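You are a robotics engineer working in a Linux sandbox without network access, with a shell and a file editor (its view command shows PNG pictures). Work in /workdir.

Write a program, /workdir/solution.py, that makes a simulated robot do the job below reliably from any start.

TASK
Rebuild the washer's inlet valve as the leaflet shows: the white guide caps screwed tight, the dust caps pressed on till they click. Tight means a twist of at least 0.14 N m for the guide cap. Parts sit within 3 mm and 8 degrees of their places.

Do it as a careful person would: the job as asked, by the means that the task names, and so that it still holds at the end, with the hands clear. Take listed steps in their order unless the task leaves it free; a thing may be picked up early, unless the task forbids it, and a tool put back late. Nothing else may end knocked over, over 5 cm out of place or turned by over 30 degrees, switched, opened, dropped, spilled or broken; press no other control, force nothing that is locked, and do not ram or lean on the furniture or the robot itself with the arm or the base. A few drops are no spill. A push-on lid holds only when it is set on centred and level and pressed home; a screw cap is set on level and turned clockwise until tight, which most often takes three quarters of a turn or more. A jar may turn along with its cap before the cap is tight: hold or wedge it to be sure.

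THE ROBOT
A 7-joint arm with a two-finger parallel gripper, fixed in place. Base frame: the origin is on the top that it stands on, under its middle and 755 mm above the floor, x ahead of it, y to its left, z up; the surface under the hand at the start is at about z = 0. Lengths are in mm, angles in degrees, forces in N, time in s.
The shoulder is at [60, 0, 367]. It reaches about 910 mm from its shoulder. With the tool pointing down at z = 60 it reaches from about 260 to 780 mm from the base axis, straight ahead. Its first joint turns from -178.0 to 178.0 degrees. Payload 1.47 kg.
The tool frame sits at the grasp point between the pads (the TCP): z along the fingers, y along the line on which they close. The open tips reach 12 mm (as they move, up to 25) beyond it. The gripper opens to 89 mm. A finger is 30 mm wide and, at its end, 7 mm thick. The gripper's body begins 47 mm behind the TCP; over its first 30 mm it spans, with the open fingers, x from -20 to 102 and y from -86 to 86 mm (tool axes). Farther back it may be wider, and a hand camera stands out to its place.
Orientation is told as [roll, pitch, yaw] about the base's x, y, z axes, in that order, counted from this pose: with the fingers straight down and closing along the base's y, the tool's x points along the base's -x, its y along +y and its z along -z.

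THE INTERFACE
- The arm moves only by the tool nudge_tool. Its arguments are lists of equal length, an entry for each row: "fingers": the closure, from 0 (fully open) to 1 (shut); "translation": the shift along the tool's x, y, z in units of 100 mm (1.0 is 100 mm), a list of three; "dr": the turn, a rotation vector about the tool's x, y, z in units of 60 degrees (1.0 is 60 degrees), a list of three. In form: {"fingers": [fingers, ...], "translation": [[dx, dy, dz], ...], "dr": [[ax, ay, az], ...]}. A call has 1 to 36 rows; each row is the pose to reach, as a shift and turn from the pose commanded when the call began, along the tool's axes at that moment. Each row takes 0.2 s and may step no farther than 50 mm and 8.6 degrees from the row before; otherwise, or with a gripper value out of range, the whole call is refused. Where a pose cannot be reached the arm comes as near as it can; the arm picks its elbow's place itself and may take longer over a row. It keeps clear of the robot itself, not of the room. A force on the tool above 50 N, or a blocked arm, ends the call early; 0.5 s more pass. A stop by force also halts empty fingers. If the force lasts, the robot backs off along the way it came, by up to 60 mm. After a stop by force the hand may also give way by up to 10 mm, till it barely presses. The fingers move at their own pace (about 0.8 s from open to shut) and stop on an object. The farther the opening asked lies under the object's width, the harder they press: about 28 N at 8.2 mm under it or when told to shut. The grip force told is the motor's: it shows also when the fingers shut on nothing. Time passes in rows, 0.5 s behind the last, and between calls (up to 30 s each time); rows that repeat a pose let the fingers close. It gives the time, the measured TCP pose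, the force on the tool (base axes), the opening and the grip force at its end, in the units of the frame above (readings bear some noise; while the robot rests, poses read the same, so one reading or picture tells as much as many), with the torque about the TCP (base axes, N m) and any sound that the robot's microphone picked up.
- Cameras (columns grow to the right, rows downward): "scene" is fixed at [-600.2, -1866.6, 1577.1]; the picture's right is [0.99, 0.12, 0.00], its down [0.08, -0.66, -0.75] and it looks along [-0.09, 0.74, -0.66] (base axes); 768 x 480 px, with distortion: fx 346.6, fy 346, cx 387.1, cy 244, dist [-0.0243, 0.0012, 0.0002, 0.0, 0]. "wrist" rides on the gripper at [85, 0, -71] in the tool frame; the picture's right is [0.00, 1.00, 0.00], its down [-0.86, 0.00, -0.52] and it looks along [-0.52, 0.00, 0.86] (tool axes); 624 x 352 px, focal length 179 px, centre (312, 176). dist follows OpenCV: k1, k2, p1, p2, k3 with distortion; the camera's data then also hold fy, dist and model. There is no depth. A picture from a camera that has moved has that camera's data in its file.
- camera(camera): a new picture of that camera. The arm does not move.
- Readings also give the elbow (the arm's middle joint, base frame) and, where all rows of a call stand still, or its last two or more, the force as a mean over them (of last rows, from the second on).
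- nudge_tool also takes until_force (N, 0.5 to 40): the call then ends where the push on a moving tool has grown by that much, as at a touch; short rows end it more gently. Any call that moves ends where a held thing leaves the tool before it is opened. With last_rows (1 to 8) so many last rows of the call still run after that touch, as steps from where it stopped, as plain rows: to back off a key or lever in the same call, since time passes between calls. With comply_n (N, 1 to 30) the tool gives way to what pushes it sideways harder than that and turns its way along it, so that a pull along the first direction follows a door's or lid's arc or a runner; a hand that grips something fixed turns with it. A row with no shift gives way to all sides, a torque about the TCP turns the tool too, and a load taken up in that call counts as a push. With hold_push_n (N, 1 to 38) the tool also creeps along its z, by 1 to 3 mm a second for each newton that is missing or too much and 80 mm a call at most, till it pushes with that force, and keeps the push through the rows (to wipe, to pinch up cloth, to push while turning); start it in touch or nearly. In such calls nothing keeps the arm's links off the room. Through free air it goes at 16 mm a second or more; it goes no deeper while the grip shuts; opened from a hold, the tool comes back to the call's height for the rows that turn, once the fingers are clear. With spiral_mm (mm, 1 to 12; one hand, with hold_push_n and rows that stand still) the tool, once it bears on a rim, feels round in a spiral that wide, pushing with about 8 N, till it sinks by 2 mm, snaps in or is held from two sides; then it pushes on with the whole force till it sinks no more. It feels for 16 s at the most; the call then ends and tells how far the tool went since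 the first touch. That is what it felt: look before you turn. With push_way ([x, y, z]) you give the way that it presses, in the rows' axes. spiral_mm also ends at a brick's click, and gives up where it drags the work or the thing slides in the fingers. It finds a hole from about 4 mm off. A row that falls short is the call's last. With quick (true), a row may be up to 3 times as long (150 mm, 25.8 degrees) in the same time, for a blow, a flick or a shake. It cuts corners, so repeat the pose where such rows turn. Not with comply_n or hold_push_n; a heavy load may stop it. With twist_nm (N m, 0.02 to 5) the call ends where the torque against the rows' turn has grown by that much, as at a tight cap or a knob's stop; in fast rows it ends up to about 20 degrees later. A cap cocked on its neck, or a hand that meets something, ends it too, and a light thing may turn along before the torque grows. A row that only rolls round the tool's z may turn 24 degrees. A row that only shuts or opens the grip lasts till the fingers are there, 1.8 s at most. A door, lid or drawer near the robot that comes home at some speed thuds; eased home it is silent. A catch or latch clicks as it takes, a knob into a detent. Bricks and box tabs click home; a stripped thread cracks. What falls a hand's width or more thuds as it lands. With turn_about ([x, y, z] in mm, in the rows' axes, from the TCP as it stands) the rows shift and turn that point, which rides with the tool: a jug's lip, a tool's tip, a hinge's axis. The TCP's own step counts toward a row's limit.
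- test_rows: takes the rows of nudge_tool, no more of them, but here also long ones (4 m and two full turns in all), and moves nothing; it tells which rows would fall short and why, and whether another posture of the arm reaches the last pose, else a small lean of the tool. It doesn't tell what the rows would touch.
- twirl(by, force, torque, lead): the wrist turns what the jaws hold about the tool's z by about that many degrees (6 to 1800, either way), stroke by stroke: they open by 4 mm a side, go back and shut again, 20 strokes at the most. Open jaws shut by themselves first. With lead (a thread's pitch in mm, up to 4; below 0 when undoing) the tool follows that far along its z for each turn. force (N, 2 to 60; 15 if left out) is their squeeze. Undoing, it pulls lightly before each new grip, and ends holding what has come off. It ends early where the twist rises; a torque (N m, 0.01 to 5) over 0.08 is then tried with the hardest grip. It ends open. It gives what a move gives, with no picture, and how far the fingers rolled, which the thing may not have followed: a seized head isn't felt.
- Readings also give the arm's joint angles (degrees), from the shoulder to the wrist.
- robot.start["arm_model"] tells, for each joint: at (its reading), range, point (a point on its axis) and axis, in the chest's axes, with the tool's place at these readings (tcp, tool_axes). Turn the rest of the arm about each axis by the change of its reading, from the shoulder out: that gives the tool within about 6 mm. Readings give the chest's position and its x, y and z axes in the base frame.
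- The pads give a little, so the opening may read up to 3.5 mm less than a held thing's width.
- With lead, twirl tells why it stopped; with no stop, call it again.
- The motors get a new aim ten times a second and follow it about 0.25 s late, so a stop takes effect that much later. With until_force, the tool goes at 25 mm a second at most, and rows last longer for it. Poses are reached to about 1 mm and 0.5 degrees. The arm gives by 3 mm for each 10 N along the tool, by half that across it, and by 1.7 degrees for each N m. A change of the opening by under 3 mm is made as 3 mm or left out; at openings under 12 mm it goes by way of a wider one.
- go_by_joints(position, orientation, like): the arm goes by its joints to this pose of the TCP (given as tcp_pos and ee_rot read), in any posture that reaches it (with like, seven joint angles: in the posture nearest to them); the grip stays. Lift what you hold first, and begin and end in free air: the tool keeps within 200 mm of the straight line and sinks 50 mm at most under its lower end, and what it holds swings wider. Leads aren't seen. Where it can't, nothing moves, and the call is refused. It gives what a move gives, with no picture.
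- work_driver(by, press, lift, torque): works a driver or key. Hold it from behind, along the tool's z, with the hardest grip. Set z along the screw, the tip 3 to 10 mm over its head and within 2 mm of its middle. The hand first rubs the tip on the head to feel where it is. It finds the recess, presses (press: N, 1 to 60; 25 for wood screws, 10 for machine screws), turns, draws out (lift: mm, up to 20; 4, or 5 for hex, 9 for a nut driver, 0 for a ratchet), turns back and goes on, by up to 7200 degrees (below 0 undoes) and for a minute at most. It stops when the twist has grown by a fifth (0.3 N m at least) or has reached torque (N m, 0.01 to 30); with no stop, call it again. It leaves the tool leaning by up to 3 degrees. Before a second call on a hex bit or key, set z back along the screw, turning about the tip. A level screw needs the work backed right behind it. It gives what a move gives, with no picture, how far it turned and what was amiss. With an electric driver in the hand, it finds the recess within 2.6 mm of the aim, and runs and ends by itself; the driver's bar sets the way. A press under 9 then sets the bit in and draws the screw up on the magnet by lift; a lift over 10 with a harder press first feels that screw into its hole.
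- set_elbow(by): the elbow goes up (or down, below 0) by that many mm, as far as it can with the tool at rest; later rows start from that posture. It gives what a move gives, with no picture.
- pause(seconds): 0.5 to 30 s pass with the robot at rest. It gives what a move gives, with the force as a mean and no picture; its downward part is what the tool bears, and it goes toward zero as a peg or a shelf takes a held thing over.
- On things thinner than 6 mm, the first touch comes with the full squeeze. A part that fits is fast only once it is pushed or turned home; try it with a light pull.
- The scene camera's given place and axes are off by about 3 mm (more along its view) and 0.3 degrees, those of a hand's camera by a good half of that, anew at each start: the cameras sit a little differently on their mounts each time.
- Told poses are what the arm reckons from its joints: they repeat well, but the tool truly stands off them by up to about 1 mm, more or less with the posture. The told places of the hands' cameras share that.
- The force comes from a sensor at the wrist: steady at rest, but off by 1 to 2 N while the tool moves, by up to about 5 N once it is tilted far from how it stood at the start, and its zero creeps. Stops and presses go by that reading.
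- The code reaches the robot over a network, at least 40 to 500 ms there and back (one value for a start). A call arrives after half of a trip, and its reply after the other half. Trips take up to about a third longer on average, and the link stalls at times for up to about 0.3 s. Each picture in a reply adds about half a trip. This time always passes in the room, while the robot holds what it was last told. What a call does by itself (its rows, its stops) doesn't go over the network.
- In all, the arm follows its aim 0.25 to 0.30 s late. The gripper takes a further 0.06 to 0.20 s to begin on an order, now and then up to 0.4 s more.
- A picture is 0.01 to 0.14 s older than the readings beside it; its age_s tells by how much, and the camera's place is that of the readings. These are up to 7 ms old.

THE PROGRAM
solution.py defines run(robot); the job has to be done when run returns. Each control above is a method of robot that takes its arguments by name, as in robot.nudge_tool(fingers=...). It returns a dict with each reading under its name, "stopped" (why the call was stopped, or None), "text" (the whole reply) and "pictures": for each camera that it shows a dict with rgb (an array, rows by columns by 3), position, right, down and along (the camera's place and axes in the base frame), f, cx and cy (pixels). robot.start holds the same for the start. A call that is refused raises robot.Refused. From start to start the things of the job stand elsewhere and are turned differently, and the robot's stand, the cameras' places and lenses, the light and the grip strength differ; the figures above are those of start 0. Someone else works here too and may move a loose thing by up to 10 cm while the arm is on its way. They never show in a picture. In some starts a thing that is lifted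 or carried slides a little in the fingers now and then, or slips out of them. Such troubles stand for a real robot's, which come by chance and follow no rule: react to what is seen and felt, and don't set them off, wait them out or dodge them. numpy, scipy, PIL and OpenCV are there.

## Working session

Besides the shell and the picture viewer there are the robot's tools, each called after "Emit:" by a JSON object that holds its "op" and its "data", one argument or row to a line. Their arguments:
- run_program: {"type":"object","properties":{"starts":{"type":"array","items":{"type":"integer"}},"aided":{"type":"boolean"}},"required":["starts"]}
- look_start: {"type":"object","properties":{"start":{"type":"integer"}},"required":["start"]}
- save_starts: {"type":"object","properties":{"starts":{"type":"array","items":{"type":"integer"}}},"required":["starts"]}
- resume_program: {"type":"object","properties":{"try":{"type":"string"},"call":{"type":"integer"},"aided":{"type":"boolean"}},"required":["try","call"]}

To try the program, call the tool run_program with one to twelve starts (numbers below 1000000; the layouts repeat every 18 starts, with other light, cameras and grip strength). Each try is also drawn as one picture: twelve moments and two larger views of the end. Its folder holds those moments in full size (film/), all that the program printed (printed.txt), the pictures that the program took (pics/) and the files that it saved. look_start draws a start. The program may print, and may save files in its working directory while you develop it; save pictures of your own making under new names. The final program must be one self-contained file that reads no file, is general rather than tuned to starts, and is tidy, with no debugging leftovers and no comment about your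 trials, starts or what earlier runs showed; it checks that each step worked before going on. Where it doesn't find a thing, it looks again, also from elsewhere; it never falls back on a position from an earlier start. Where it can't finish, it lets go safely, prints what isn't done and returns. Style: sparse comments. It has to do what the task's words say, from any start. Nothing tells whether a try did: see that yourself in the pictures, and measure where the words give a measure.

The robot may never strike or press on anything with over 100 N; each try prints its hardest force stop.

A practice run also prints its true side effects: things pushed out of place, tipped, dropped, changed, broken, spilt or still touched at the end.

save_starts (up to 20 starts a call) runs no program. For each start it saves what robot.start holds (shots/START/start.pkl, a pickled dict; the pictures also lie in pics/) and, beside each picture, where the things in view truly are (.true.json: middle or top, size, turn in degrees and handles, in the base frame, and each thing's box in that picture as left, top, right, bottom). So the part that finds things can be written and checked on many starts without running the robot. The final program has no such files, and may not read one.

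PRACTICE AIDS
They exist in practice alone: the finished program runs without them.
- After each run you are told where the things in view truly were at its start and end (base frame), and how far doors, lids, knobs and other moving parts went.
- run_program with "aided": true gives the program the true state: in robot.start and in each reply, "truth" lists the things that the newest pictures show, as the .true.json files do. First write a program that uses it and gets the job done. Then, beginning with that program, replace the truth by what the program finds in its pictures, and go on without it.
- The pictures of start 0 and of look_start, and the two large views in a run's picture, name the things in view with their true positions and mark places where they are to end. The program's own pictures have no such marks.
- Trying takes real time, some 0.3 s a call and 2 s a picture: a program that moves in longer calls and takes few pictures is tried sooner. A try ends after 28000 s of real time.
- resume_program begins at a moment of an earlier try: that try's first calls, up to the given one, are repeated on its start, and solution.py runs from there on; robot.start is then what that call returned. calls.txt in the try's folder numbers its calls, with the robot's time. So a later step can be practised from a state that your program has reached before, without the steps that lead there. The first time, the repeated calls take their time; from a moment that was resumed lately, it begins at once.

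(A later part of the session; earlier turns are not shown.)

```bash
cd /workdir; cat src/a_head.py; cat dev/inject.py; cat dev/hook.py; cat build.sh; cat dev/f.sh dev/g.sh; ls runs
```

```text
"""Rebuilds the washer's inlet valve from the parts on the two trays, guided by the wrist camera."""
import math
from dataclasses import dataclass, replace
from itertools import product

import cv2
import numpy as np
from scipy.ndimage import maximum_filter, uniform_filter1d
from scipy.optimize import least_squares
from scipy.spatial.transform import Rotation

UP = np.array([0.0, 0.0, 1.0])
DOWN = np.diag([-1.0, 1.0, -1.0])


def turn(axis, degrees):
    return Rotation.from_euler(axis, degrees, degrees=True).as_matrix()


def hand(yaw, lean=0.0):
    """Tool axes: the camera on the side yaw + 180, the fingers leaning away from it."""
    return turn('z', yaw) @ turn('y', -lean) @ DOWN


def angles(axes):
    return Rotation.from_matrix(axes @ DOWN).as_euler('xyz', degrees=True)


def spin_of(axes):
    return Rotation.from_matrix(axes).as_rotvec(degrees=True)


def wrap(angle, period=360.0):
    return (angle + period / 2) % period - period / 2


def norm(v):
    return float(np.linalg.norm(v))


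def tip(gap):
    """How far the finger tips reach beyond the TCP."""
    return math.sqrt(55 ** 2 - (gap / 2 - 8.9) ** 2) - 30.04




_carry = Job.carry


def _dropping_carry(self, post):
    arm = self.arm
    if not hasattr(self, 'rng'):
        self.rng = np.random.default_rng(int(abs(self.valve.at[0] * 977)))
        self.victims = set(self.rng.choice(16, DROPS, replace=False).tolist())
    step = len(STEPS + RECHECKS) - len(self.todo)
    if step in self.victims:
        self.victims.discard(step)
        kind = self.held.kind
        clear = max(65, *(piece.top for piece in self.valve_shape)) + 14
        goal = self.tool_for(post, clear)
        arm.move(outward(arm.aim.at, goal.at[2]), step=25, rest=0)
        way = goal.at - arm.aim.at
        tilt = Rotation.from_rotvec(np.r_[self.rng.normal(0, 7, 2), 0], degrees=True).as_matrix()
        arm.move(outward(arm.aim.at + way * self.rng.uniform(0.02, 0.6), goal.at[2]), tilt @ arm.aim.axes, step=30, rest=0)
        note('INJECT', kind.name, arm.aim.at)
        arm.move(arm.aim.at + way / norm(way) * 80, gap=arm.gap + 14, step=20, rest=2)
        arm.move(axes=tilt.T @ arm.aim.axes)
        raise Setback('it was dropped for the test')
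    _carry(self, post)


Job.carry = _dropping_carry
DROPS = 4


import pickle, traceback
_run = run
LOG = []


def _fmt(a):
    if isinstance(a, (float, np.floating)): return '%.2f' % a
    if isinstance(a, (np.ndarray, list, tuple)): return '[' + ' '.join(_fmt(b) for b in a) + ']'
    return str(a)


def note(*a):
    LOG.append('#%d ' % Spy.calls + ' '.join(map(_fmt, a)))


class Spy:
    calls = 0
    def __init__(s, robot):
        s.r = robot; s.start = robot.start; s.Refused = robot.Refused; s.shots = []; s.last = robot.start; s.prev = {}
    def __getattr__(s, name):
        def call(**kw):
            Spy.calls += 1
            r = getattr(s.r, name)(**kw)
            if name == 'test_rows': return r
            for t in r['text'].split('\n'):
                if t.startswith(('stopped', 'heard')) and 'changed by as much' not in t and 'torque grew' not in t or 'short' in t: note('>>', t[:200], s.last['tcp_pos'], r.get('tcp_pos'))
            if name == 'camera':
                s.shots.append((Spy.calls, dict({k: v for k, v in s.last.items() if k != 'truth'}, pictures=r['pictures'], truth=r.get('truth'))))
                p = np.array(s.last['tcp_pos'])
                if r.get('truth'):
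                    T = [t for t in r['truth'] if any(k in t['name'] for k in ('coil', 'cap', 'screen', 'plunger', 'diaph'))]
                    t = min(T, key=lambda t: norm(np.array(t['centre']) - p + [0, 0, 20]), default=None)
                    b = [(t['centre'][:2], t['yaw']) for t in r['truth'] if 'body' in t['name']]
                    odd = [(t['name'], t['centre'], t['yaw'], t['tilt']) for t in T if t['tilt'] > 2 or t['foot_top_z'][0] < 4]
                    note('   pic t%.0f' % s.last['clock'], p, 'gap', s.last['finger_gap'], 'J', [round(j) for j in s.last['joint angles']], t and (t['name'], t['centre'], t['yaw'], t['tilt'], t['foot_top_z'][0]), b, 'ODD' * bool(odd), odd or '')
            else:
                s.last = r
            return r
        return call


def run(robot):
    spy = Spy(robot)
    try:
        _run(spy)
    except Exception:
        note(traceback.format_exc()); print(traceback.format_exc()[-700:])
    finally:
        pickle.dump(spy.shots, open('shots.pkl', 'wb'))
        open('log.txt', 'w').write('\n'.join(LOG) + '\n')
        print('t', spy.last['clock'], 'calls', Spy.calls, [l[:70] for l in LOG if any(k in l for k in ('SETB', 'STUCK', 'SLID', 'SITS', 'ALIGN', 'ASIDE'))][:6])
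#!/bin/bash
# build.sh dev|final
cd /workdir
if [ "$1" = final ]; then python - <<'P'
import glob
out=[]
for f in sorted(glob.glob('src/?_*.py')):
    out+=[l for l in open(f) if not l.rstrip().endswith('# DBG')]
open('solution.py','w').write(''.join(out))
P
else cat src/?_*.py dev/hook.py > solution.py; fi
python -m py_compile solution.py && wc -l solution.py
f(){ grep -E "=====|FOUND|near|grasp|SETB|STUCK|ASIDE|>>|ODD|examine|mouth|trays|${4:-zzz}" runs/$1/log.txt | sed -E 's/pic t[0-9]+ .*ODD/ODD/' | awk -v a=$2 -v b=$3 '{n=substr($1,2)+0; k=$0; sub(/^#[0-9]+ +/,"",k); if(n<a||n>b) next; if (k ~ /^ODD/) {if (!(k in seen)) print; seen[k]=1} else print}' | sed -E 's/\.00//g; s/; the commanded pose is now the measured one//' | cut -c1-200; }
g(){ grep -E "=====|FOUND|SETB|STUCK|ASIDE|>>|ODD|grasp" runs/$1/log.txt | python3 -c "
import sys,re
want='$2'; on=False; seen=set(); k=0
for l in sys.stdin:
    l=l.rstrip().replace('.00','')
    if '=====' in l:
        on=want in l; seen=set()
        if on: print('--- $1',l)
        continue
    if not on: continue
    if 'ODD' in l:
        o=[m for m in re.findall(r'\[([a-z ]+ \[[^\]]*\] -?\d+ \d+)\]',l.split('ODD')[1]) if want.split()[-1] in m and m not in seen]
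        seen|=set(o)
        if o: print(l.split()[0],'TRUE',o)
    else: print(re.sub(r'(\d)\.\d\d\b(?=[ \]])(?<!0\.\d\d)',r'\1',l)[:120])
" | head -${3:-40}; }
002_start1
003_start0
004_start0
005_start0
006_start0
007_start2
008_start11
008_start3
008_start4
008_start7
009_start2
009_start5
010_start10
010_start12
010_start13
010_start14
010_start15
010_start16
010_start17
010_start18
010_start2
010_start6
010_start8
010_start9
011_start2
011_start5
011_start9
012_start19
012_start20
012_start21
012_start22
012_start23
012_start24
012_start25
012_start26
013_start27
013_start28
013_start29
013_start30
014_start19
014_start20
014_start31
014_start32
014_start33
014_start34
014_start35
014_start36
015_start37
015_start38
015_start39
015_start40
016_start100
016_start101
016_start102
016_start103
017_start37
017_start38
017_start39
017_start40
017_start41
017_start42
018_start43
018_start44
018_start45
018_start46
018_start47
018_start48
019_start49
019_start50
019_start51
019_start52
019_start53
019_start54
019_start55
019_start56
```

```bash
cd /workdir; grep -h ">>" runs/01[6-9]*/log.txt | sed -E 's/^#[0-9]+ >> //' | sed -E 's/\[[-0-9. ]+\]//g; s/[0-9]+(\.[0-9]+)?/N/g' | sort | uniq -c | sort -rn | head -40; echo; grep -n -E "out of reach|short" runs/019_start53/log.txt | cut -c1-420 | head -30
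```

```text
     83 out of reach, approached as far as the arm can: row N (row N: the arm would meet the robot's body; short by N mm and N degrees)  
     62 out of reach, approached as far as the arm can: row N (row N: joint N, N at its end (N is at the shoulder); short by N mm and N degrees)  
     39 heard: thud  
     25 out of reach, approached as far as the arm can: row N (row N: joint N at its end (N is at the shoulder); short by N mm and N degrees)  
     11 stopped in row N: the held thing left the tool; the commanded pose is now the measured one  
     10 heard: snap  
      2 stopped in row N: the arm was blocked (hand on something outside); the commanded pose is now the measured one  
      1 stopped in row N: the force on the tool passed its limit at N N (the readings are from after the stop); the commanded pose is now the measured one  
      1 stopped in row N: the arm was blocked (arm near the robot's body); the commanded pose is now the measured one  
      1 out of reach, approached as far as the arm can: row N (row N: the arm is stretched; short by N mm and N degrees)  
      1 out of reach, approached as far as the arm can: row N (row N: joint N, N, N at its end (N is at the shoulder); short by N mm and N degrees)  

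104:#174 reaches [321.54 236.91 21.94] [0.00 75.00 180.00] would fall short: row 2, 3 (row 2: the arm would meet the robot's body; short by 258.0 mm and 100.0 degrees; no clear posture reaches the last pose from here; it does with the tool turned by [-3.0, -11.0, -10.0] degrees about the base axes)
105:#175 reaches [328.69 174.17 21.94] [-0.00 75.00 135.00] would fall short: row 2, 3 (row 2: the arm would meet the robot's body; short by 211.0 mm and 122.0 degrees; another posture of the arm reaches the last pose)
106:#176 reaches [371.54 236.91 21.94] [0.00 75.00 180.00] would fall short: row 2, 3 (row 2: the arm would meet the robot's body; short by 254.0 mm and 95.0 degrees; no clear posture reaches the last pose from here; it does with the tool turned by [-4.0, 0.0, -14.0] degrees about the base axes)
109:#180 >> out of reach, approached as far as the arm can: row 21 (row 21: joint 6, 7 at its end (1 is at the shoulder); short by 12.0 mm and 6.0 degrees) [270.50 -92.20 160.00] [374.20 162.10 159.70]
110:#182 >> out of reach, approached as far as the arm can: row 1 (row 1: joint 6, 7 at its end (1 is at the shoulder); short by 13.0 mm and 6.0 degrees) [374.20 162.10 159.90] [374.20 162.10 159.90]
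111:#183 >> out of reach, approached as far as the arm can: row 1 (row 1: joint 6, 7 at its end (1 is at the shoulder); short by 1.0 mm and 6.0 degrees) [374.20 162.10 159.90] [373.50 161.30 160.90]
112:#184 >> out of reach, approached as far as the arm can: row 1 (row 1: joint 6, 7 at its end (1 is at the shoulder); short by 10.0 mm and 1.0 degrees) [373.50 161.30 160.90] [365.00 167.50 160.60]
113:#185 >> out of reach, approached as far as the arm can: row 1 (row 1: joint 6, 7 at its end (1 is at the shoulder); short by 11.0 mm and 7.0 degrees) [365.00 167.50 160.60] [364.50 166.60 159.60]
114:#186 >> out of reach, approached as far as the arm can: row 11 (row 11: joint 6, 7 at its end (1 is at the shoulder); short by 3.0 mm and 1.0 degrees) [364.50 166.60 159.60] [354.40 172.50 158.20]
116:#190 >> out of reach, approached as far as the arm can: row 4 (row 4: joint 6, 7 at its end (1 is at the shoulder); short by 1.0 mm and 7.0 degrees) [462.40 92.60 199.50] [461.40 92.00 198.80]
133:#219 reaches [321.64 236.91 21.94] [0.00 75.00 180.00] would fall short: row 3 (row 3: the arm would meet the robot's body; short by 62.0 mm and 0.0 degrees; no clear posture reaches the last pose from here; it does with the tool turned by [-3.0, -11.0, -10.0] degrees about the base axes)
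134:#220 reaches [371.64 236.91 21.94] [0.00 75.00 180.00] would fall short: row 3 (row 3: the arm would meet the robot's body; short by 47.0 mm and 0.0 degrees; no clear posture reaches the last pose from here; it does with the tool turned by [-4.0, 0.0, -14.0] degrees about the base axes)
461:#845 reaches [89.48 -419.93 33.33] [0.00 0.00 -17.71] would fall short: row 2, 3 (row 2: joint 7 at its end (1 is at the shoulder); short by 7.0 mm and 22.0 degrees; another posture of the arm reaches the last pose)
473:#861 reaches [329.56 236.91 23.19] [0.00 75.00 180.00] would fall short: row 2, 3 (row 2: the arm would meet the robot's body; short by 399.0 mm and 63.0 degrees; no clear posture reaches the last pose from here; it does with the tool turned by [-5.0, -21.0, -20.0] degrees about the base axes)
474:#862 reaches [334.36 168.50 23.19] [-0.00 75.00 135.00] would fall short: row 2, 3 (row 2: the arm would meet the robot's body; short by 346.0 mm and 49.0 degrees; another posture of the arm reaches the last pose)
475:#863 reaches [379.56 236.91 23.19] [0.00 75.00 180.00] would fall short: row 2, 3 (row 2: the arm would meet the robot's body; short by 397.0 mm and 61.0 degrees; no clear posture reaches the last pose from here; it does with the tool turned by [-3.0, 11.0, -10.0] degrees about the base axes)
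476:#864 reaches [384.36 168.50 23.19] [-0.00 75.00 135.00] would fall short: row 2, 3 (row 2: the arm would meet the robot's body; short by 225.0 mm and 31.0 degrees; another posture of the arm reaches the last pose)
477:#865 reaches [429.56 236.91 23.19] [0.00 75.00 180.00] would fall short: row 2, 3 (row 2: the arm would meet the robot's body; short by 380.0 mm and 57.0 degrees; another posture of the arm reaches the last pose)
478:#866 reaches [334.36 208.50 23.19] [-0.00 75.00 135.00] would fall short: row 2, 3 (row 2: the arm would meet the robot's body; short by 385.0 mm and 52.0 degrees; another posture of the arm reaches the last pose)
528:#960 reaches [171.72 -304.63 33.33] [0.00 0.00 -15.41] would fall short: row 2, 3 (row 2: joint 7 at its end (1 is at the shoulder); short by 2.0 mm and 5.0 degrees; another posture of the arm reaches the last pose)
540:#976 reaches [327.39 236.91 25.08] [0.00 75.00 180.00] would fall short: row 2, 3 (row 2: the arm would meet the robot's body; short by 418.0 mm and 118.0 degrees; no clear posture reaches the last pose from here; it does with the tool turned by [0.0, -30.0, 0.0] degrees about the base axes)
543:#979 >> out of reach, approached as far as the arm can: row 7 (row 7: the arm would meet the robot's body; short by 18.0 mm and 0.0 degrees) [170.60 -303.90 160.50] [234.70 -164.50 160.00]
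544:#980 >> out of reach, approached as far as the arm can: row 2 (row 2: the arm would meet the robot's body; short by 22.0 mm and 0.0 degrees) [234.70 -164.50 160.00] [241.80 -143.90 160.10]
545:#981 >> out of reach, approached as far as the arm can: row 1 (row 1: the arm would meet the robot's body; short by 28.0 mm and 5.0 degrees) [241.80 -143.90 160.10] [241.70 -144.10 160.00]
546:#983 >> out of reach, approached as far as the arm can: row 1 (row 1: the arm would meet the robot's body; short by 36.0 mm and 4.0 degrees) [241.70 -144.10 160.00] [241.70 -144.10 160.00]
547:#984 >> out of reach, approached as far as the arm can: row 1 (row 1: joint 4 at its end (1 is at the shoulder); short by 0.0 mm and 8.0 degrees) [241.70 -144.10 160.00] [241.70 -144.10 160.00]
548:#985 >> out of reach, approached as far as the arm can: row 1 (row 1: joint 4 at its end (1 is at the shoulder); short by 19.0 mm and 0.0 degrees) [241.70 -144.10 160.00] [241.70 -144.10 160.00]
549:#986 >> out of reach, approached as far as the arm can: row 1 (row 1: joint 4 at its end (1 is at the shoulder); short by 38.0 mm and 7.0 degrees) [241.70 -144.10 160.00] [241.70 -144.10 160.00]
550:#987 >> out of reach, approached as far as the arm can: row 3 (row 3: the arm would meet the robot's body; short by 3.0 mm and 0.0 degrees) [241.70 -144.10 160.00] [241.70 -144.10 160.00]
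```

```bash
cd /workdir; for r in runs/01[4-9]*; do grep -H ">>.*\(out of reach\|short\)" $r/log.txt | python3 -c "
import sys,re
for l in sys.stdin:
    v=re.findall(r'\[([-0-9. ]+)\]',l)
    m=re.search(r'short[^\[]*',l)
    print(l.split(':')[0][5:16], l.split(':')[1].split()[0], re.sub(r'.*>> ','',l.rstrip())[:260])
"; done | cut -c1-300 | head -80
```

```text
014_start20 #398 out of reach, approached as far as the arm can: row 3 (row 3: the arm would meet the robot's body; short by 20.0 mm and 0.0 degrees) [288.30 -19.40 149.70] [286.10 25.10 150.10]
014_start20 #399 out of reach, approached as far as the arm can: row 1 (row 1: the arm would meet the robot's body; short by 28.0 mm and 0.0 degrees) [286.10 25.10 150.10] [286.20 25.10 150.10]
014_start20 #401 out of reach, approached as far as the arm can: row 1 (row 1: the arm would meet the robot's body; short by 38.0 mm and 0.0 degrees) [286.20 25.10 150.10] [286.20 25.10 150.10]
015_start37 #408 out of reach, approached as far as the arm can: row 3 (row 3: the arm would meet the robot's body; short by 18.0 mm and 0.0 degrees) [215.30 169.50 119.90] [192.60 143.10 119.70]
015_start37 #409 out of reach, approached as far as the arm can: row 1 (row 1: the arm would meet the robot's body; short by 18.0 mm and 0.0 degrees) [192.60 143.10 119.70] [192.80 143.10 119.60]
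015_start40 #66 out of reach, approached as far as the arm can: row 3 (row 3: the arm would meet the robot's body; short by 18.0 mm and 0.0 degrees) [215.80 169.70 119.80] [192.10 143.40 119.90]
015_start40 #67 out of reach, approached as far as the arm can: row 1 (row 1: the arm would meet the robot's body; short by 18.0 mm and 0.0 degrees) [192.10 143.40 119.90] [192.30 143.40 119.90]
015_start40 #454 out of reach, approached as far as the arm can: row 3 (row 3: the arm would meet the robot's body; short by 9.0 mm and 0.0 degrees) [230.50 -154.70 119.80] [197.50 -124.10 119.90]
015_start40 #455 out of reach, approached as far as the arm can: row 1 (row 1: the arm would meet the robot's body; short by 27.0 mm and 0.0 degrees) [197.50 -124.10 119.90] [197.50 -124.50 119.90]
017_start37 #274 out of reach, approached as far as the arm can: row 15 (row 15: joint 6, 7 at its end (1 is at the shoulder); short by 26.0 mm and 2.0 degrees) [289.40 6.90 158.40] [268.50 -402.90 152.00]
017_start37 #276 out of reach, approached as far as the arm can: row 1 (row 1: joint 6, 7 at its end (1 is at the shoulder); short by 36.0 mm and 3.0 degrees) [268.70 -402.60 152.40] [268.70 -402.60 152.40]
017_start37 #277 out of reach, approached as far as the arm can: row 2 (row 2: joint 6, 7 at its end (1 is at the shoulder); short by 23.0 mm and 0.0 degrees) [268.70 -402.60 152.40] [278.30 -402.80 196.30]
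018_start43 #131 out of reach, approached as far as the arm can: row 11 (row 11: the arm would meet the robot's body; short by 5.0 mm and 3.0 degrees) [75.00 302.70 119.50] [-36.20 237.10 120.00]
018_start43 #257 out of reach, approached as far as the arm can: row 1 (row 1: the arm would meet the robot's body; short by 0.0 mm and 9.0 degrees) [-52.60 227.50 119.70] [-52.50 227.50 120.50]
018_start43 #258 out of reach, approached as far as the arm can: row 1 (row 1: the arm would meet the robot's body; short by 7.0 mm and 8.0 degrees) [-52.50 227.50 120.50] [-52.50 227.40 120.40]
018_start43 #1001 out of reach, approached as far as the arm can: row 4 (row 4: joint 4 at its end (1 is at the shoulder); short by 20.0 mm and 0.0 degrees) [51.40 229.60 149.80] [99.50 167.80 150.00]
018_start43 #1002 out of reach, approached as far as the arm can: row 1 (row 1: joint 2, 4 at its end (1 is at the shoulder); short by 20.0 mm and 0.0 degrees) [99.50 167.80 150.00] [98.00 165.20 150.40]
018_start43 #1003 out of reach, approached as far as the arm can: row 1 (row 1: joint 2, 4 at its end (1 is at the shoulder); short by 26.0 mm and 0.0 degrees) [98.00 165.20 150.40] [99.20 164.10 150.20]
018_start43 #1005 out of reach, approached as far as the arm can: row 1 (row 1: joint 2, 4 at its end (1 is at the shoulder); short by 36.0 mm and 0.0 degrees) [99.40 164.20 150.20] [100.70 162.60 151.20]
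018_start43 #1009 out of reach, approached as far as the arm can: row 1 (row 1: the arm would meet the robot's body; short by 5.0 mm and 0.0 degrees) [94.60 199.30 120.50] [108.30 168.70 120.70]
018_start43 #1012 out of reach, approached as far as the arm can: row 1 (row 1: joint 2, 4 at its end (1 is at the shoulder); short by 4.0 mm and 0.0 degrees) [108.70 168.70 150.40] [84.30 165.40 151.30]
018_start43 #1014 out of reach, approached as far as the arm can: row 1 (row 1: joint 2, 4 at its end (1 is at the shoulder); short by 36.0 mm and 0.0 degrees) [84.30 165.30 151.20] [85.40 164.00 151.10]
018_start43 #1018 out of reach, approached as far as the arm can: row 1 (row 1: joint 4 at its end (1 is at the shoulder); short by 28.0 mm and 0.0 degrees) [22.10 180.40 120.90] [23.60 171.60 121.00]
018_start43 #1021 out of reach, approached as far as the arm can: row 1 (row 1: joint 4 at its end (1 is at the shoulder); short by 17.0 mm and 0.0 degrees) [23.50 171.50 151.90] [28.90 163.60 151.60]
018_start43 #1023 out of reach, approached as far as the arm can: row 1 (row 1: joint 2, 4 at its end (1 is at the shoulder); short by 39.0 mm and 0.0 degrees) [29.40 163.60 151.50] [29.20 162.80 151.70]
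018_start43 #1203 out of reach, approached as far as the arm can: row 3 (row 3: the arm would meet the robot's body; short by 7.0 mm and 0.0 degrees) [206.70 175.90 120.10] [184.60 150.10 120.00]
018_start43 #1204 out of reach, approached as far as the arm can: row 1 (row 1: the arm would meet the robot's body; short by 7.0 mm and 0.0 degrees) [184.60 150.10 120.00] [184.90 150.20 120.00]
018_start44 #363 out of reach, approached as far as the arm can: row 3 (row 3: the arm would meet the robot's body; short by 9.0 mm and 0.0 degrees) [248.60 -131.90 120.20] [212.70 -105.80 120.20]
018_start44 #364 out of reach, approached as far as the arm can: row 1 (row 1: the arm would meet the robot's body; short by 27.0 mm and 0.0 degrees) [212.70 -105.80 120.20] [212.70 -105.70 120.10]
018_start44 #520 out of reach, approached as far as the arm can: row 5 (row 5: the arm would meet the robot's body; short by 9.0 mm and 0.0 degrees) [74.50 229.00 137.70] [-47.80 225.50 121.70]
018_start44 #522 out of reach, approached as far as the arm can: row 1 (row 1: the arm would meet the robot's body; short by 9.0 mm and 0.0 degrees) [-47.30 225.40 121.60] [-47.30 225.40 121.60]
018_start44 #656 out of reach, approached as far as the arm can: row 3 (row 3: the arm would meet the robot's body; short by 7.0 mm and 0.0 degrees) [206.70 177.90 119.70] [184.10 150.20 120.10]
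018_start44 #657 out of reach, approached as far as the arm can: row 1 (row 1: the arm would meet the robot's body; short by 7.0 mm and 0.0 degrees) [184.10 150.20 120.10] [184.50 150.40 120.10]
018_start45 #1436 out of reach, approached as far as the arm can: row 6 (row 6: joint 2, 4 at its end (1 is at the shoulder); short by 15.0 mm and 0.0 degrees) [176.70 197.80 150.00] [212.60 72.90 149.80]
018_start45 #1437 out of reach, approached as far as the arm can: row 1 (row 1: joint 2, 4 at its end (1 is at the shoulder); short by 20.0 mm and 4.0 degrees) [212.60 72.90 149.80] [215.20 63.60 150.90]
018_start45 #1439 out of reach, approached as far as the arm can: row 1 (row 1: joint 2, 4 at its end (1 is at the shoulder); short by 10.0 mm and 1.0 degrees) [215.20 63.60 150.80] [221.10 35.50 151.70]
018_start45 #1507 out of reach, approached as far as the arm can: row 6 (row 6: joint 2, 4 at its end (1 is at the shoulder); short by 17.0 mm and 0.0 degrees) [174.30 199.00 150.10] [211.00 74.70 151.90]
018_start45 #1508 out of reach, approached as far as the arm can: row 1 (row 1: joint 2, 4 at its end (1 is at the shoulder); short by 20.0 mm and 4.0 degrees) [211.00 74.70 151.90] [213.90 65.10 151.50]
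018_start45 #1510 out of reach, approached as far as the arm can: row 1 (row 1: joint 2, 4 at its end (1 is at the shoulder); short by 20.0 mm and 3.0 degrees) [213.90 65.10 151.50] [218.80 46.50 152.50]
018_start46 #90 out of reach, approached as far as the arm can: row 1 (row 1: the arm would meet the robot's body; short by 5.0 mm and 0.0 degrees) [242.20 29.40 33.90] [242.40 29.20 35.50]
018_start46 #93 out of reach, approached as far as the arm can: row 1 (row 1: the arm would meet the robot's body; short by 23.0 mm and 0.0 degrees) [242.40 29.20 35.50] [242.40 29.40 35.40]
018_start46 #1794 out of reach, approached as far as the arm can: row 2 (row 2: the arm would meet the robot's body; short by 15.0 mm and 0.0 degrees) [267.40 7.40 78.20] [266.60 6.70 93.30]
018_start47 #994 out of reach, approached as far as the arm can: row 3 (row 3: the arm would meet the robot's body; short by 3.0 mm and 0.0 degrees) [175.40 198.70 149.40] [194.20 131.20 150.00]
018_start47 #995 out of reach, approached as far as the arm can: row 1 (row 1: the arm would meet the robot's body; short by 29.0 mm and 5.0 degrees) [194.20 131.20 150.00] [194.70 131.10 150.30]
018_start47 #997 out of reach, approached as far as the arm can: row 1 (row 1: the arm would meet the robot's body; short by 39.0 mm and 5.0 degrees) [194.70 131.10 150.30] [194.70 131.10 150.30]
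018_start47 #1294 out of reach, approached as far as the arm can: row 3 (row 3: the arm would meet the robot's body; short by 10.0 mm and 0.0 degrees) [247.20 -133.10 120.10] [209.60 -105.90 119.70]
018_start47 #1295 out of reach, approached as far as the arm can: row 1 (row 1: joint 4 at its end (1 is at the shoulder); short by 9.0 mm and 0.0 degrees) [209.60 -105.90 119.70] [209.70 -106.00 119.70]
019_start49 #304 out of reach, approached as far as the arm can: row 3 (row 3: joint 4 at its end (1 is at the shoulder); short by 10.0 mm and 0.0 degrees) [243.70 -138.00 119.90] [205.10 -108.40 119.90]
019_start49 #305 out of reach, approached as far as the arm can: row 1 (row 1: joint 4 at its end (1 is at the shoulder); short by 31.0 mm and 0.0 degrees) [205.10 -108.40 119.90] [205.20 -108.60 119.90]
019_start49 #868 out of reach, approached as far as the arm can: row 13 (row 13: the arm would meet the robot's body; short by 8.0 mm and 0.0 degrees) [107.80 -460.30 160.40] [231.00 -177.60 160.30]
019_start49 #869 out of reach, approached as far as the arm can: row 2 (row 2: joint 4 at its end (1 is at the shoulder); short by 17.0 mm and 1.0 degrees) [231.00 -177.60 160.30] [234.50 -136.00 160.60]
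019_start49 #871 out of reach, approached as far as the arm can: row 1 (row 1: joint 4 at its end (1 is at the shoulder); short by 29.0 mm and 1.0 degrees) [234.40 -136.20 160.40] [237.50 -127.90 160.30]
019_start49 #1167 out of reach, approached as far as the arm can: row 12 (row 12: the arm would meet the robot's body; short by 12.0 mm and 4.0 degrees) [215.30 206.60 119.90] [-54.30 230.30 119.80]
019_start49 #1169 out of reach, approached as far as the arm can: row 1 (row 1: the arm would meet the robot's body; short by 12.0 mm and 4.0 degrees) [-53.80 230.20 119.80] [-53.80 230.20 119.80]
019_start49 #1186 out of reach, approached as far as the arm can: row 12 (row 12: the arm would meet the robot's body; short by 11.0 mm and 4.0 degrees) [216.10 207.10 119.60] [-50.20 230.70 119.90]
019_start49 #1188 out of reach, approached as far as the arm can: row 1 (row 1: the arm would meet the robot's body; short by 11.0 mm and 4.0 degrees) [-50.20 230.40 119.70] [-50.20 230.40 119.70]
019_start49 #1191 out of reach, approached as far as the arm can: row 1 (row 1: the arm would meet the robot's body; short by 24.0 mm and 0.0 degrees) [-49.80 230.50 150.30] [-49.80 230.50 150.00]
019_start49 #1192 out of reach, approached as far as the arm can: row 1 (row 1: the arm would meet the robot's body; short by 22.0 mm and 0.0 degrees) [-49.80 230.50 150.00] [-50.00 229.40 150.00]
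019_start49 #1193 out of reach, approached as far as the arm can: row 6 (row 6: joint 2, 4 at its end (1 is at the shoulder); short by 26.0 mm and 0.0 degrees) [-50.00 229.40 150.00] [53.60 167.60 150.70]
019_start49 #1194 out of reach, approached as far as the arm can: row 1 (row 1: joint 2, 4 at its end (1 is at the shoulder); short by 25.0 mm and 0.0 degrees) [53.60 167.60 150.70] [54.30 166.00 151.80]
019_start49 #1196 out of reach, approached as far as the arm can: row 1 (row 1: joint 2, 4 at its end (1 is at the shoulder); short by 37.0 mm and 0.0 degrees) [54.30 166.10 151.80] [54.10 165.00 151.80]
019_start49 #1198 out of reach, approached as far as the arm can: row 1 (row 1: joint 2, 4 at its end (1 is at the shoulder); short by 19.0 mm and 0.0 degrees) [54.10 165.00 151.80] [45.10 163.40 150.70]
019_start49 #1200 out of reach, approached as far as the arm can: row 1 (row 1: joint 2, 4 at its end (1 is at the shoulder); short by 37.0 mm and 0.0 degrees) [45.30 163.40 150.70] [45.30 162.70 151.50]
019_start49 #1204 out of reach, approached as far as the arm can: row 6 (row 6: joint 2, 4 at its end (1 is at the shoulder); short by 29.0 mm and 0.0 degrees) [260.80 239.40 150.20] [228.30 32.20 140.00]
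019_start49 #1206 out of reach, approached as far as the arm can: row 1 (row 1: joint 2, 4 at its end (1 is at the shoulder); short by 15.0 mm and 0.0 degrees) [228.30 32.20 140.00] [228.40 31.50 140.20]
019_start49 #1208 out of reach, approached as far as the arm can: row 1 (row 1: joint 2, 4 at its end (1 is at the shoulder); short by 33.0 mm and 0.0 degrees) [228.40 31.50 140.20] [227.40 27.70 140.40]
019_start49 #1377 out of reach, approached as far as the arm can: row 12 (row 12: the arm would meet the robot's body; short by 11.0 mm and 4.0 degrees) [214.30 203.90 119.50] [-53.30 230.50 119.80]
019_start49 #1379 out of reach, approached as far as the arm can: row 1 (row 1: the arm would meet the robot's body; short by 12.0 mm and 4.0 degrees) [-52.80 230.50 119.80] [-52.80 230.60 119.80]
019_start49 #1526 out of reach, approached as far as the arm can: row 12 (row 12: the arm would meet the robot's body; short by 11.0 mm and 4.0 degrees) [214.60 204.10 120.40] [-52.70 230.50 119.90]
019_start49 #1528 out of reach, approached as far as the arm can: row 1 (row 1: the arm would meet the robot's body; short by 12.0 mm and 4.0 degrees) [-52.20 230.40 120.00] [-52.20 230.40 120.00]
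019_start49 #1531 out of reach, approached as far as the arm can: row 1 (row 1: the arm would meet the robot's body; short by 21.0 mm and 0.0 degrees) [-52.00 229.40 149.90] [-53.10 229.00 149.80]
019_start49 #1532 out of reach, approached as far as the arm can: row 1 (row 1: the arm would meet the robot's body; short by 11.0 mm and 0.0 degrees) [-53.10 229.00 149.80] [-48.90 216.30 149.80]
019_start49 #1533 out of reach, approached as far as the arm can: row 1 (row 1: the arm would meet the robot's body; short by 27.0 mm and 0.0 degrees) [-48.90 216.30 149.80] [-47.20 213.90 149.90]
019_start49 #1535 out of reach, approached as far as the arm can: row 1 (row 1: the arm would meet the robot's body; short by 39.0 mm and 0.0 degrees) [-47.20 213.90 149.90] [-47.30 213.90 149.90]
019_start49 #1665 out of reach, approached as far as the arm can: row 12 (row 12: the arm would meet the robot's body; short by 11.0 mm and 4.0 degrees) [214.10 204.00 119.50] [-52.40 230.00 119.60]
019_start49 #1667 out of reach, approached as far as the arm can: row 1 (row 1: the arm would meet the robot's body; short by 12.0 mm and 4.0 degrees) [-52.30 230.30 119.70] [-52.30 230.30 119.70]
019_start49 #1827 out of reach, approached as far as the arm can: row 11 (row 11: the arm would meet the robot's body; short by 6.0 mm and 4.0 degrees) [55.70 296.50 119.70] [-60.20 234.30 120.00]
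019_start49 #1829 out of reach, approached as far as the arm can: row 1 (row 1: the arm would meet the robot's body; short by 6.0 mm and 4.0 degrees) [-60.10 234.60 120.10] [-60.10 234.60 120.10]
019_start49 #1945 out of reach, approached as far as the arm can: row 12 (row 12: the arm would meet the robot's body; short by 12.0 mm and 4.0 degrees) [215.80 206.60 120.10] [-53.50 230.90 119.90]
019_start49 #1947 out of reach, approached as far as the arm can: row 1 (row 1: the arm would meet the robot's body; short by 12.0 mm and 4.0 degrees) [-53.10 230.60 119.90] [-53.10 230.70 119.90]grep: runs/016_start100/log.txt: No such file or directory
grep: runs/016_start101/log.txt: No such file or directory
grep: runs/016_start102/log.txt: No such file or directory
grep: runs/016_start103/log.txt: No such file or directory
Exception ignored on flushing sys.stdout:
BrokenPipeError: [Errno 32] Broken pipe
Exception ignored on flushing sys.stdout:
BrokenPipeError: [Errno 32] Broken pipe
Exception ignored on flushing sys.stdout:
BrokenPipeError: [Errno 32] Broken pipe
Exception ignored on flushing sys.stdout:
BrokenPipeError: [Errno 32] Broken pipe
Exception ignored on flushing sys.stdout:
BrokenPipeError: [Errno 32] Broken pipe
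```

```bash
cd /workdir; sed -n 100,120p runs/019_start53/log.txt | cut -c1-260; echo ...; sed -n 524,575p runs/019_start53/log.txt | cut -c1-260; grep -n -E "^ *(176|177|178|179|180|181|182|183|184|185|186|187|188|189|190|191)\b" runs/019_start53/calls.txt | cut -c1-200 | head -20
```

```text
#168    pic t310 [262.90 -84.80 68.80] gap 22.00 J [0 6 -28 167 -115 8 -23] [steel plunger [265.00 -90.00 10.00] -158.00 90 4.00] [[[270.00 -300.00] -90.00]] ODD [[steel plunger [265.00 -90.00 10.00] -158.00 90]]
#168 near plunger 0.42 [273.50 -108.03 9.20] 115.65
#171    pic t314 [264.70 -89.70 33.60] gap 22.00 J [-9 19 -14 159 -145 10 8] [steel plunger [265.00 -90.00 10.00] -158.00 90 4.00] [[[270.00 -300.00] -90.00]] ODD [[steel plunger [265.00 -90.00 10.00] -158.00 90]]
#171 between 0.38 [-1.62 3.07 0.00]
#174 reaches [321.54 236.91 21.94] [0.00 75.00 180.00] would fall short: row 2, 3 (row 2: the arm would meet the robot's body; short by 258.0 mm and 100.0 degrees; no clear posture reaches the last pose from here; it does with the tool turned by [-3.0, -11.0, 
#175 reaches [328.69 174.17 21.94] [-0.00 75.00 135.00] would fall short: row 2, 3 (row 2: the arm would meet the robot's body; short by 211.0 mm and 122.0 degrees; another posture of the arm reaches the last pose)
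#176 reaches [371.54 236.91 21.94] [0.00 75.00 180.00] would fall short: row 2, 3 (row 2: the arm would meet the robot's body; short by 254.0 mm and 95.0 degrees; no clear posture reaches the last pose from here; it does with the tool turned by [-4.0, 0.0, -14
#177 reaches [378.69 174.17 21.94] [-0.00 75.00 135.00] every row is in reach
#177 ASIDE [395.95 156.91 0.00] [-0.00 75.00 135.00] 0.22 1.57
#180 >> out of reach, approached as far as the arm can: row 21 (row 21: joint 6, 7 at its end (1 is at the shoulder); short by 12.0 mm and 6.0 degrees) [270.50 -92.20 160.00] [374.20 162.10 159.70]
#182 >> out of reach, approached as far as the arm can: row 1 (row 1: joint 6, 7 at its end (1 is at the shoulder); short by 13.0 mm and 6.0 degrees) [374.20 162.10 159.90] [374.20 162.10 159.90]
#183 >> out of reach, approached as far as the arm can: row 1 (row 1: joint 6, 7 at its end (1 is at the shoulder); short by 1.0 mm and 6.0 degrees) [374.20 162.10 159.90] [373.50 161.30 160.90]
#184 >> out of reach, approached as far as the arm can: row 1 (row 1: joint 6, 7 at its end (1 is at the shoulder); short by 10.0 mm and 1.0 degrees) [373.50 161.30 160.90] [365.00 167.50 160.60]
#185 >> out of reach, approached as far as the arm can: row 1 (row 1: joint 6, 7 at its end (1 is at the shoulder); short by 11.0 mm and 7.0 degrees) [365.00 167.50 160.60] [364.50 166.60 159.60]
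#186 >> out of reach, approached as far as the arm can: row 11 (row 11: joint 6, 7 at its end (1 is at the shoulder); short by 3.0 mm and 1.0 degrees) [364.50 166.60 159.60] [354.40 172.50 158.20]
#187 >> heard: thud [354.40 172.50 158.20] [354.40 172.50 158.00]
#190 >> out of reach, approached as far as the arm can: row 4 (row 4: joint 6, 7 at its end (1 is at the shoulder); short by 1.0 mm and 7.0 degrees) [462.40 92.60 199.50] [461.40 92.00 198.80]
#190 SETBACK it had to be set down for a better hold
#193 >> stopped in row 15: the arm was blocked (hand on something outside); the commanded pose is now the measured one [461.30 92.10 198.60] [430.30 -276.40 105.40]
#193 SETBACK the hand met something
#198    pic t358 [289.80 -299.80 134.90] gap 88.90 J [-6 45 -64 120 -126 -52 77] [valve diaphragm [250.00 -300.00 48.00] -90.00 0 40.00] [[[270.00 -300.00] -90.00]]  
...
#956    pic t1757 [210.40 -395.50 150.40] gap 88.90 J [-61 10 -8 139 3 32 -71] [blue solenoid coil [252.00 -365.00 76.00] -91.00 0 62.00] [[[270.00 -300.00] -90.00]] ODD [[blue dust cap [180.00 -306.00 16.00] 74.00 90]]
#956 stock blue dust cap 180 -307 0.79 T90;
#959    pic t1768 [95.10 -306.30 120.10] gap 88.90 J [-68 -2 -16 162 -2 20 -82] [blue dust cap [180.00 -306.00 16.00] 74.00 90 -6.00] [[[270.00 -300.00] -90.00]] ODD [[blue dust cap [180.00 -306.00 16.00] 74.00 90]]
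#959 examine blue dust cap [179.87 -306.57 15.80] 0.79 90.00 -> [[178.76 -306.58 15.80] 0.92 90.00]
#960 reaches [171.72 -304.63 33.33] [0.00 0.00 -15.41] would fall short: row 2, 3 (row 2: joint 7 at its end (1 is at the shoulder); short by 2.0 mm and 5.0 degrees; another posture of the arm reaches the last pose)
#961 reaches [171.72 -304.63 37.33] [0.00 0.00 164.59] every row is in reach
#961 grasp 1.54 [0.00 0.00 164.59] 45.60 [26.00 -0.00 21.53] None
#965    pic t1777 [171.80 -304.60 72.40] gap 88.90 J [-67 12 -2 158 2 10 -56] [blue dust cap [180.00 -306.00 16.00] 74.00 90 -6.00] [[[270.00 -300.00] -90.00]] ODD [[blue dust cap [180.00 -306.00 16.00] 74.00 90]]
#965 near blue dust cap 0.48 [197.69 -311.56 15.80] 164.68
#965 mouth 0.92 False
#966 reaches [171.89 -304.50 32.49] [0.00 15.00 164.68] every row is in reach
#966 grasp -3.61 [0.00 15.00 164.68] 45.60 [-14.61 0.00 13.36] None
#970    pic t1787 [171.70 -304.20 67.30] gap 46.00 J [-58 14 -7 154 82 13 -130] [blue dust cap [180.00 -306.00 16.00] 74.00 90 -6.00] [[[270.00 -300.00] -90.00]] ODD [[blue dust cap [180.00 -306.00 16.00] 74.00 90]]
#970 near blue dust cap 0.45 [160.56 -301.07 15.80] -16.04
#973    pic t1792 [170.50 -304.00 32.40] gap 46.00 J [-59 23 -6 149 99 14 -146] [blue dust cap [180.00 -306.00 16.00] 74.00 90 -6.00] [[[270.00 -300.00] -90.00]] ODD [[blue dust cap [180.00 -306.00 16.00] 74.00 90]]
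#973 between 0.48 [0.04 -0.08 0.00]
#976 reaches [327.39 236.91 25.08] [0.00 75.00 180.00] would fall short: row 2, 3 (row 2: the arm would meet the robot's body; short by 418.0 mm and 118.0 degrees; no clear posture reaches the last pose from here; it does with the tool turned by [0.0, -30.0, 0
#977 reaches [332.82 170.04 25.08] [-0.00 75.00 135.00] every row is in reach
#977 ASIDE [345.95 156.91 0.00] [-0.00 75.00 135.00] 29.90 7.84
#979 >> out of reach, approached as far as the arm can: row 7 (row 7: the arm would meet the robot's body; short by 18.0 mm and 0.0 degrees) [170.60 -303.90 160.50] [234.70 -164.50 160.00]
#980 >> out of reach, approached as far as the arm can: row 2 (row 2: the arm would meet the robot's body; short by 22.0 mm and 0.0 degrees) [234.70 -164.50 160.00] [241.80 -143.90 160.10]
#981 >> out of reach, approached as far as the arm can: row 1 (row 1: the arm would meet the robot's body; short by 28.0 mm and 5.0 degrees) [241.80 -143.90 160.10] [241.70 -144.10 160.00]
#983 >> out of reach, approached as far as the arm can: row 1 (row 1: the arm would meet the robot's body; short by 36.0 mm and 4.0 degrees) [241.70 -144.10 160.00] [241.70 -144.10 160.00]
#984 >> out of reach, approached as far as the arm can: row 1 (row 1: joint 4 at its end (1 is at the shoulder); short by 0.0 mm and 8.0 degrees) [241.70 -144.10 160.00] [241.70 -144.10 160.00]
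#985 >> out of reach, approached as far as the arm can: row 1 (row 1: joint 4 at its end (1 is at the shoulder); short by 19.0 mm and 0.0 degrees) [241.70 -144.10 160.00] [241.70 -144.10 160.00]
#986 >> out of reach, approached as far as the arm can: row 1 (row 1: joint 4 at its end (1 is at the shoulder); short by 38.0 mm and 7.0 degrees) [241.70 -144.10 160.00] [241.70 -144.10 160.00]
#987 >> out of reach, approached as far as the arm can: row 3 (row 3: the arm would meet the robot's body; short by 3.0 mm and 0.0 degrees) [241.70 -144.10 160.00] [241.70 -144.10 160.00]
#988 >> heard: thud [241.70 -144.10 160.00] [241.70 -144.10 160.00]
#991 SETBACK it had to be set down for a better hold
#994 >> stopped in row 5: the arm was blocked (hand on something outside); the commanded pose is now the measured one [355.30 -176.20 228.50] [369.20 -249.60 185.50]
#994 SETBACK the hand met something
#1000    pic t1834 [290.10 -300.80 135.20] gap 88.40 J [40 -70 -92 141 -79 73 -1] [yellow solenoid coil [252.00 -301.00 76.00] -90.00 0 62.00] [[[270.00 -300.00] -90.00]] ODD [[blue dust cap [314.00 -165.00 16.00] -122.00 90]]
#1000 valve [269.93 -300.85] -89.90 0.53
#1000 check 0.04 -1.75
#1007    pic t1849 [410.90 204.10 149.50] gap 88.40 J [29 7 1 142 0 31 30] [blue dust cap [314.00 -165.00 16.00] -122.00 90 -3.00] [[[270.00 -300.00] -90.00]] ODD [[blue dust cap [314.00 -165.00 16.00] -122.00 90]]
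#1007 stock
#1011    pic t1860 [410.60 4.60 149.60] gap 88.40 J [13 -2 -12 153 -1 29 1] [blue dust cap [314.00 -165.00 16.00] -122.00 90 -3.00] [[[270.00 -300.00] -90.00]] ODD [[blue dust cap [314.00 -165.00 16.00] -122.00 90]]
#1011 stock
#1015    pic t1869 [210.90 204.20 149.90] gap 88.40 J [37 -22 21 172 16 30 43] [blue dust cap [314.00 -165.00 16.00] -122.00 90 -3.00] [[[270.00 -300.00] -90.00]] ODD [[blue dust cap [314.00 -165.00 16.00] -122.00 90]]
#1015 stock
#1019    pic t1879 [311.10 -3.20 149.60] gap 88.40 J [14 -22 -18 172 -14 30 9] [blue dust cap [314.00 -165.00 16.00] -122.00 90 -3.00] [[[270.00 -300.00] -90.00]] ODD [[blue dust cap [314.00 -165.00 16.00] -122.00 90]]
#1019 stock plunger 178 -117 0.63 T90;
#1023    pic t1886 [289.80 6.40 149.90] gap 88.40 J [2 -27 0 176 0 31 2] [blue dust cap [314.00 -165.00 16.00] -122.00 90 -3.00] [[[270.00 -300.00] -90.00]] ODD [[blue dust cap [314.00 -165.00 16.00] -122.00 90]]
#1023 stock
#1026    pic t1895 [410.90 -195.90 150.00] gap 88.40 J [-11 7 -17 143 4 31 -32] [red dust cap [315.00 -264.00 54.00] -118.00 0 34.00] [[[270.00 -300.00] -90.00]] ODD [[blue dust cap [314.00 -165.00 16.00] -122.00 90]]
#1026 stock blue dust cap 314 -165 0.98 T90;
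#1029    pic t1906 [314.10 -250.00 120.10] gap 88.40 J [-28 5 -16 152 4 22 -138] [red dust cap [315.00 -264.00 54.00] -118.00 0 34.00] [[[270.00 -300.00] -90.00]] ODD [[blue dust cap [314.00 -165.00 16.00] -122.00 90]]
#1029 examine blue dust cap [313.88 -165.49 15.80] 0.98 90.00 -> [[314.60 -166.04 15.80] 1.05 90.00]
#1030 reaches [314.68 -165.90 32.88] [0.00 0.00 -121.75] every row is in reach
#1030 grasp -1.40 [0.00 0.00 -121.75] 51.40 [0.00 18.70 17.08] None
#1034    pic t1915 [314.30 -165.60 67.70] gap 88.40 J [-25 11 -6 162 8 7 -97] [blue dust cap [314.00 -165.00 16.00] -122.00 90 -3.00] [[[270.00 -300.00] -90.00]] ODD [[blue dust cap [314.00 -165.00 16.00] -122.00 90]]
#1034 near blue dust cap 0.62 [330.19 -175.43 15.80] 148.50
176:176 320.3 s test_rows
177:177 320.7 s test_rows
178:178 323.1 s nudge_tool
179:179 324.2 s nudge_tool
180:180 329.4 s nudge_tool
181:181 330.7 s nudge_tool
182:182 331.9 s nudge_tool
183:183 333.0 s nudge_tool
184:184 334.3 s nudge_tool
185:185 335.5 s nudge_tool
186:186 338.6 s nudge_tool
187:187 340.1 s nudge_tool
188:188 341.5 s nudge_tool
189:189 343.2 s nudge_tool
190:190 344.9 s nudge_tool
191:191 346.5 s nudge_tool
```

```bash
cd /workdir; grep -n -B12 -A14 "SLID" runs/019_start49/log.txt | cut -c1-230 | head -70; echo; grep -h -B1 "SLID" runs/01[0-9]*/log.txt | grep -v "^--" | cut -c1-120 | awk '/in hand/{h=$0; next} {last[h]=$0; if(!(h in o)){o[h]=++n; k[n]=h}} END{for(i=1;i<=n;i++) print k[i], "|", last[k[i]]}' | head -60
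```

```text
31-#60    pic t102 [236.80 -117.80 120.00] gap 88.40 J [-11 -23 -36 179 -34 24 -103] [steel plunger [240.00 -70.00 20.00] -90.00 0 5.00] [[[243.00 -298.00] -88.00]]  
32-#60 examine diaphragm [237.44 -32.32 12.85] 0.87 0.00 -> [[237.44 -31.32 12.85] 1.17 0.00]
33-#61 reaches [241.54 -43.33 37.74] [0.00 -9.63 105.00] every row is in reach
34-#61 grasp -3.71 [0.00 -9.63 105.00] 28 [-6.41 0.00 34.29] None
35-#66    pic t112 [241.40 -43.60 73.00] gap 28.10 J [-25 -2 17 177 46 13 21] [valve diaphragm [238.00 -31.00 13.00] -97.00 0 5.00] [[[243.00 -298.00] -88.00]]  
36-#66 near diaphragm 0.72 [238.32 -31.43 5.00] -90.00
37-#69    pic t115 [241.30 -43.40 37.60] gap 28.10 J [-34 16 29 169 75 2 -6] [valve diaphragm [238.00 -31.00 13.00] -97.00 0 5.00] [[[243.00 -298.00] -88.00]]  
38-#69 between 0.43 [-0.15 -0.76 0.00]
39-#70 >> stopped in row 3: the held thing left the tool; the commanded pose is now the measured one [241.30 -43.40 37.60] [241.20 -43.30 37.70]
40-#75    pic t124 [237.60 -361.70 100.10] gap 10.40 J [-56 17 -5 139 -15 30 -50] [valve diaphragm [226.00 -362.00 75.00] -18.00 0 67.00] [[[243.00 -298.00] -88.00]]  
41-#75 valve [243.09 -298.68] -87.96 0.65
42-#75 in hand 0.00
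43:#75 SLID 0.51 [15.09 -2.00 -164.26] [-5.00 0.00 9.00]
44:#75 SLID 0.54 [-2.16 0.29 -164.89] [-5.00 0.00 6.50]
45-#77 down 40.77 [0.00 0.00] [0.10 0.00 0.00]
46-#83    pic t134 [262.70 -298.80 134.80] gap 88.70 J [-59 3 3 152 -1 25 -55] [valve diaphragm [228.00 -363.00 52.00] -15.00 38 38.00] [[[243.00 -298.00] -88.00]] ODD [[valve diaphragm [228.00 -363.00 52.00] -15.00 38]]
47-#83 valve [242.85 -298.22] -88.07 0.60
48-#83 check 0.17 3.75
49-#88    pic t141 [289.60 -5.60 150.00] gap 88.70 J [-2 -27 0 176 0 31 -1] [guide cap [300.00 -5.00 35.00] -90.00 0 5.00] [[[243.00 -298.00] -88.00]] ODD [[valve diaphragm [228.00 -363.00 52.00] -15.00 38]]
50-#88 stock guide cap 300 64 1.07; guide cap 300 -5 0.99; plunger 240 -5 1.02; plunger 240 -70 0.94; plunger 242 58 0.90; guide cap 300 -76 0.86; diaphragm 180 -70 0.77; diaphragm 180 -5 0.71;
51-#93    pic t156 [180.60 -154.60 119.90] gap 88.70 J [-26 -30 -46 181 -47 30 -114] [valve diaphragm [180.00 -70.00 13.00] -90.00 0 5.00] [[[243.00 -298.00] -88.00]] ODD [[valve diaphragm [228.00 -363.00 52.00] -15.00 38]]
52-#93 examine diaphragm [180.44 -69.82 12.85] 0.77 0.00 -> [[180.44 -70.82 12.85] 1.20 0.00]
53-#94 reaches [185.71 -73.80 38.52] [0.00 -15.53 150.00] every row is in reach
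54-#94 grasp -4.88 [0.00 -15.53 150.00] 28 [2.54 -0.00 34.08] None
55-#98    pic t167 [185.40 -73.60 73.60] gap 28.10 J [-16 -6 -16 179 -6 22 4] [valve diaphragm [180.00 -70.00 13.00] -90.00 0 5.00] [[[243.00 -298.00] -88.00]]  
56-#98 near diaphragm 0.69 [179.32 -70.53 5.00] -90.00
57-#101    pic t170 [185.00 -73.50 38.30] gap 28.10 J [-19 10 -5 177 16 9 -11] [valve diaphragm [180.00 -70.00 13.00] -90.00 0 5.00] [[[243.00 -298.00] -88.00]]  
58-#101 between 0.57 [-0.18 0.22 0.00]

#96 in hand 0.00 | #96 SLID 0.32 [-11.85 12.01 -89.42] [-4.50 0.00 4.50]
#75 in hand 0.00 | #75 SLID 0.54 [-2.16 0.29 -164.89] [-5.00 0.00 6.50]
```

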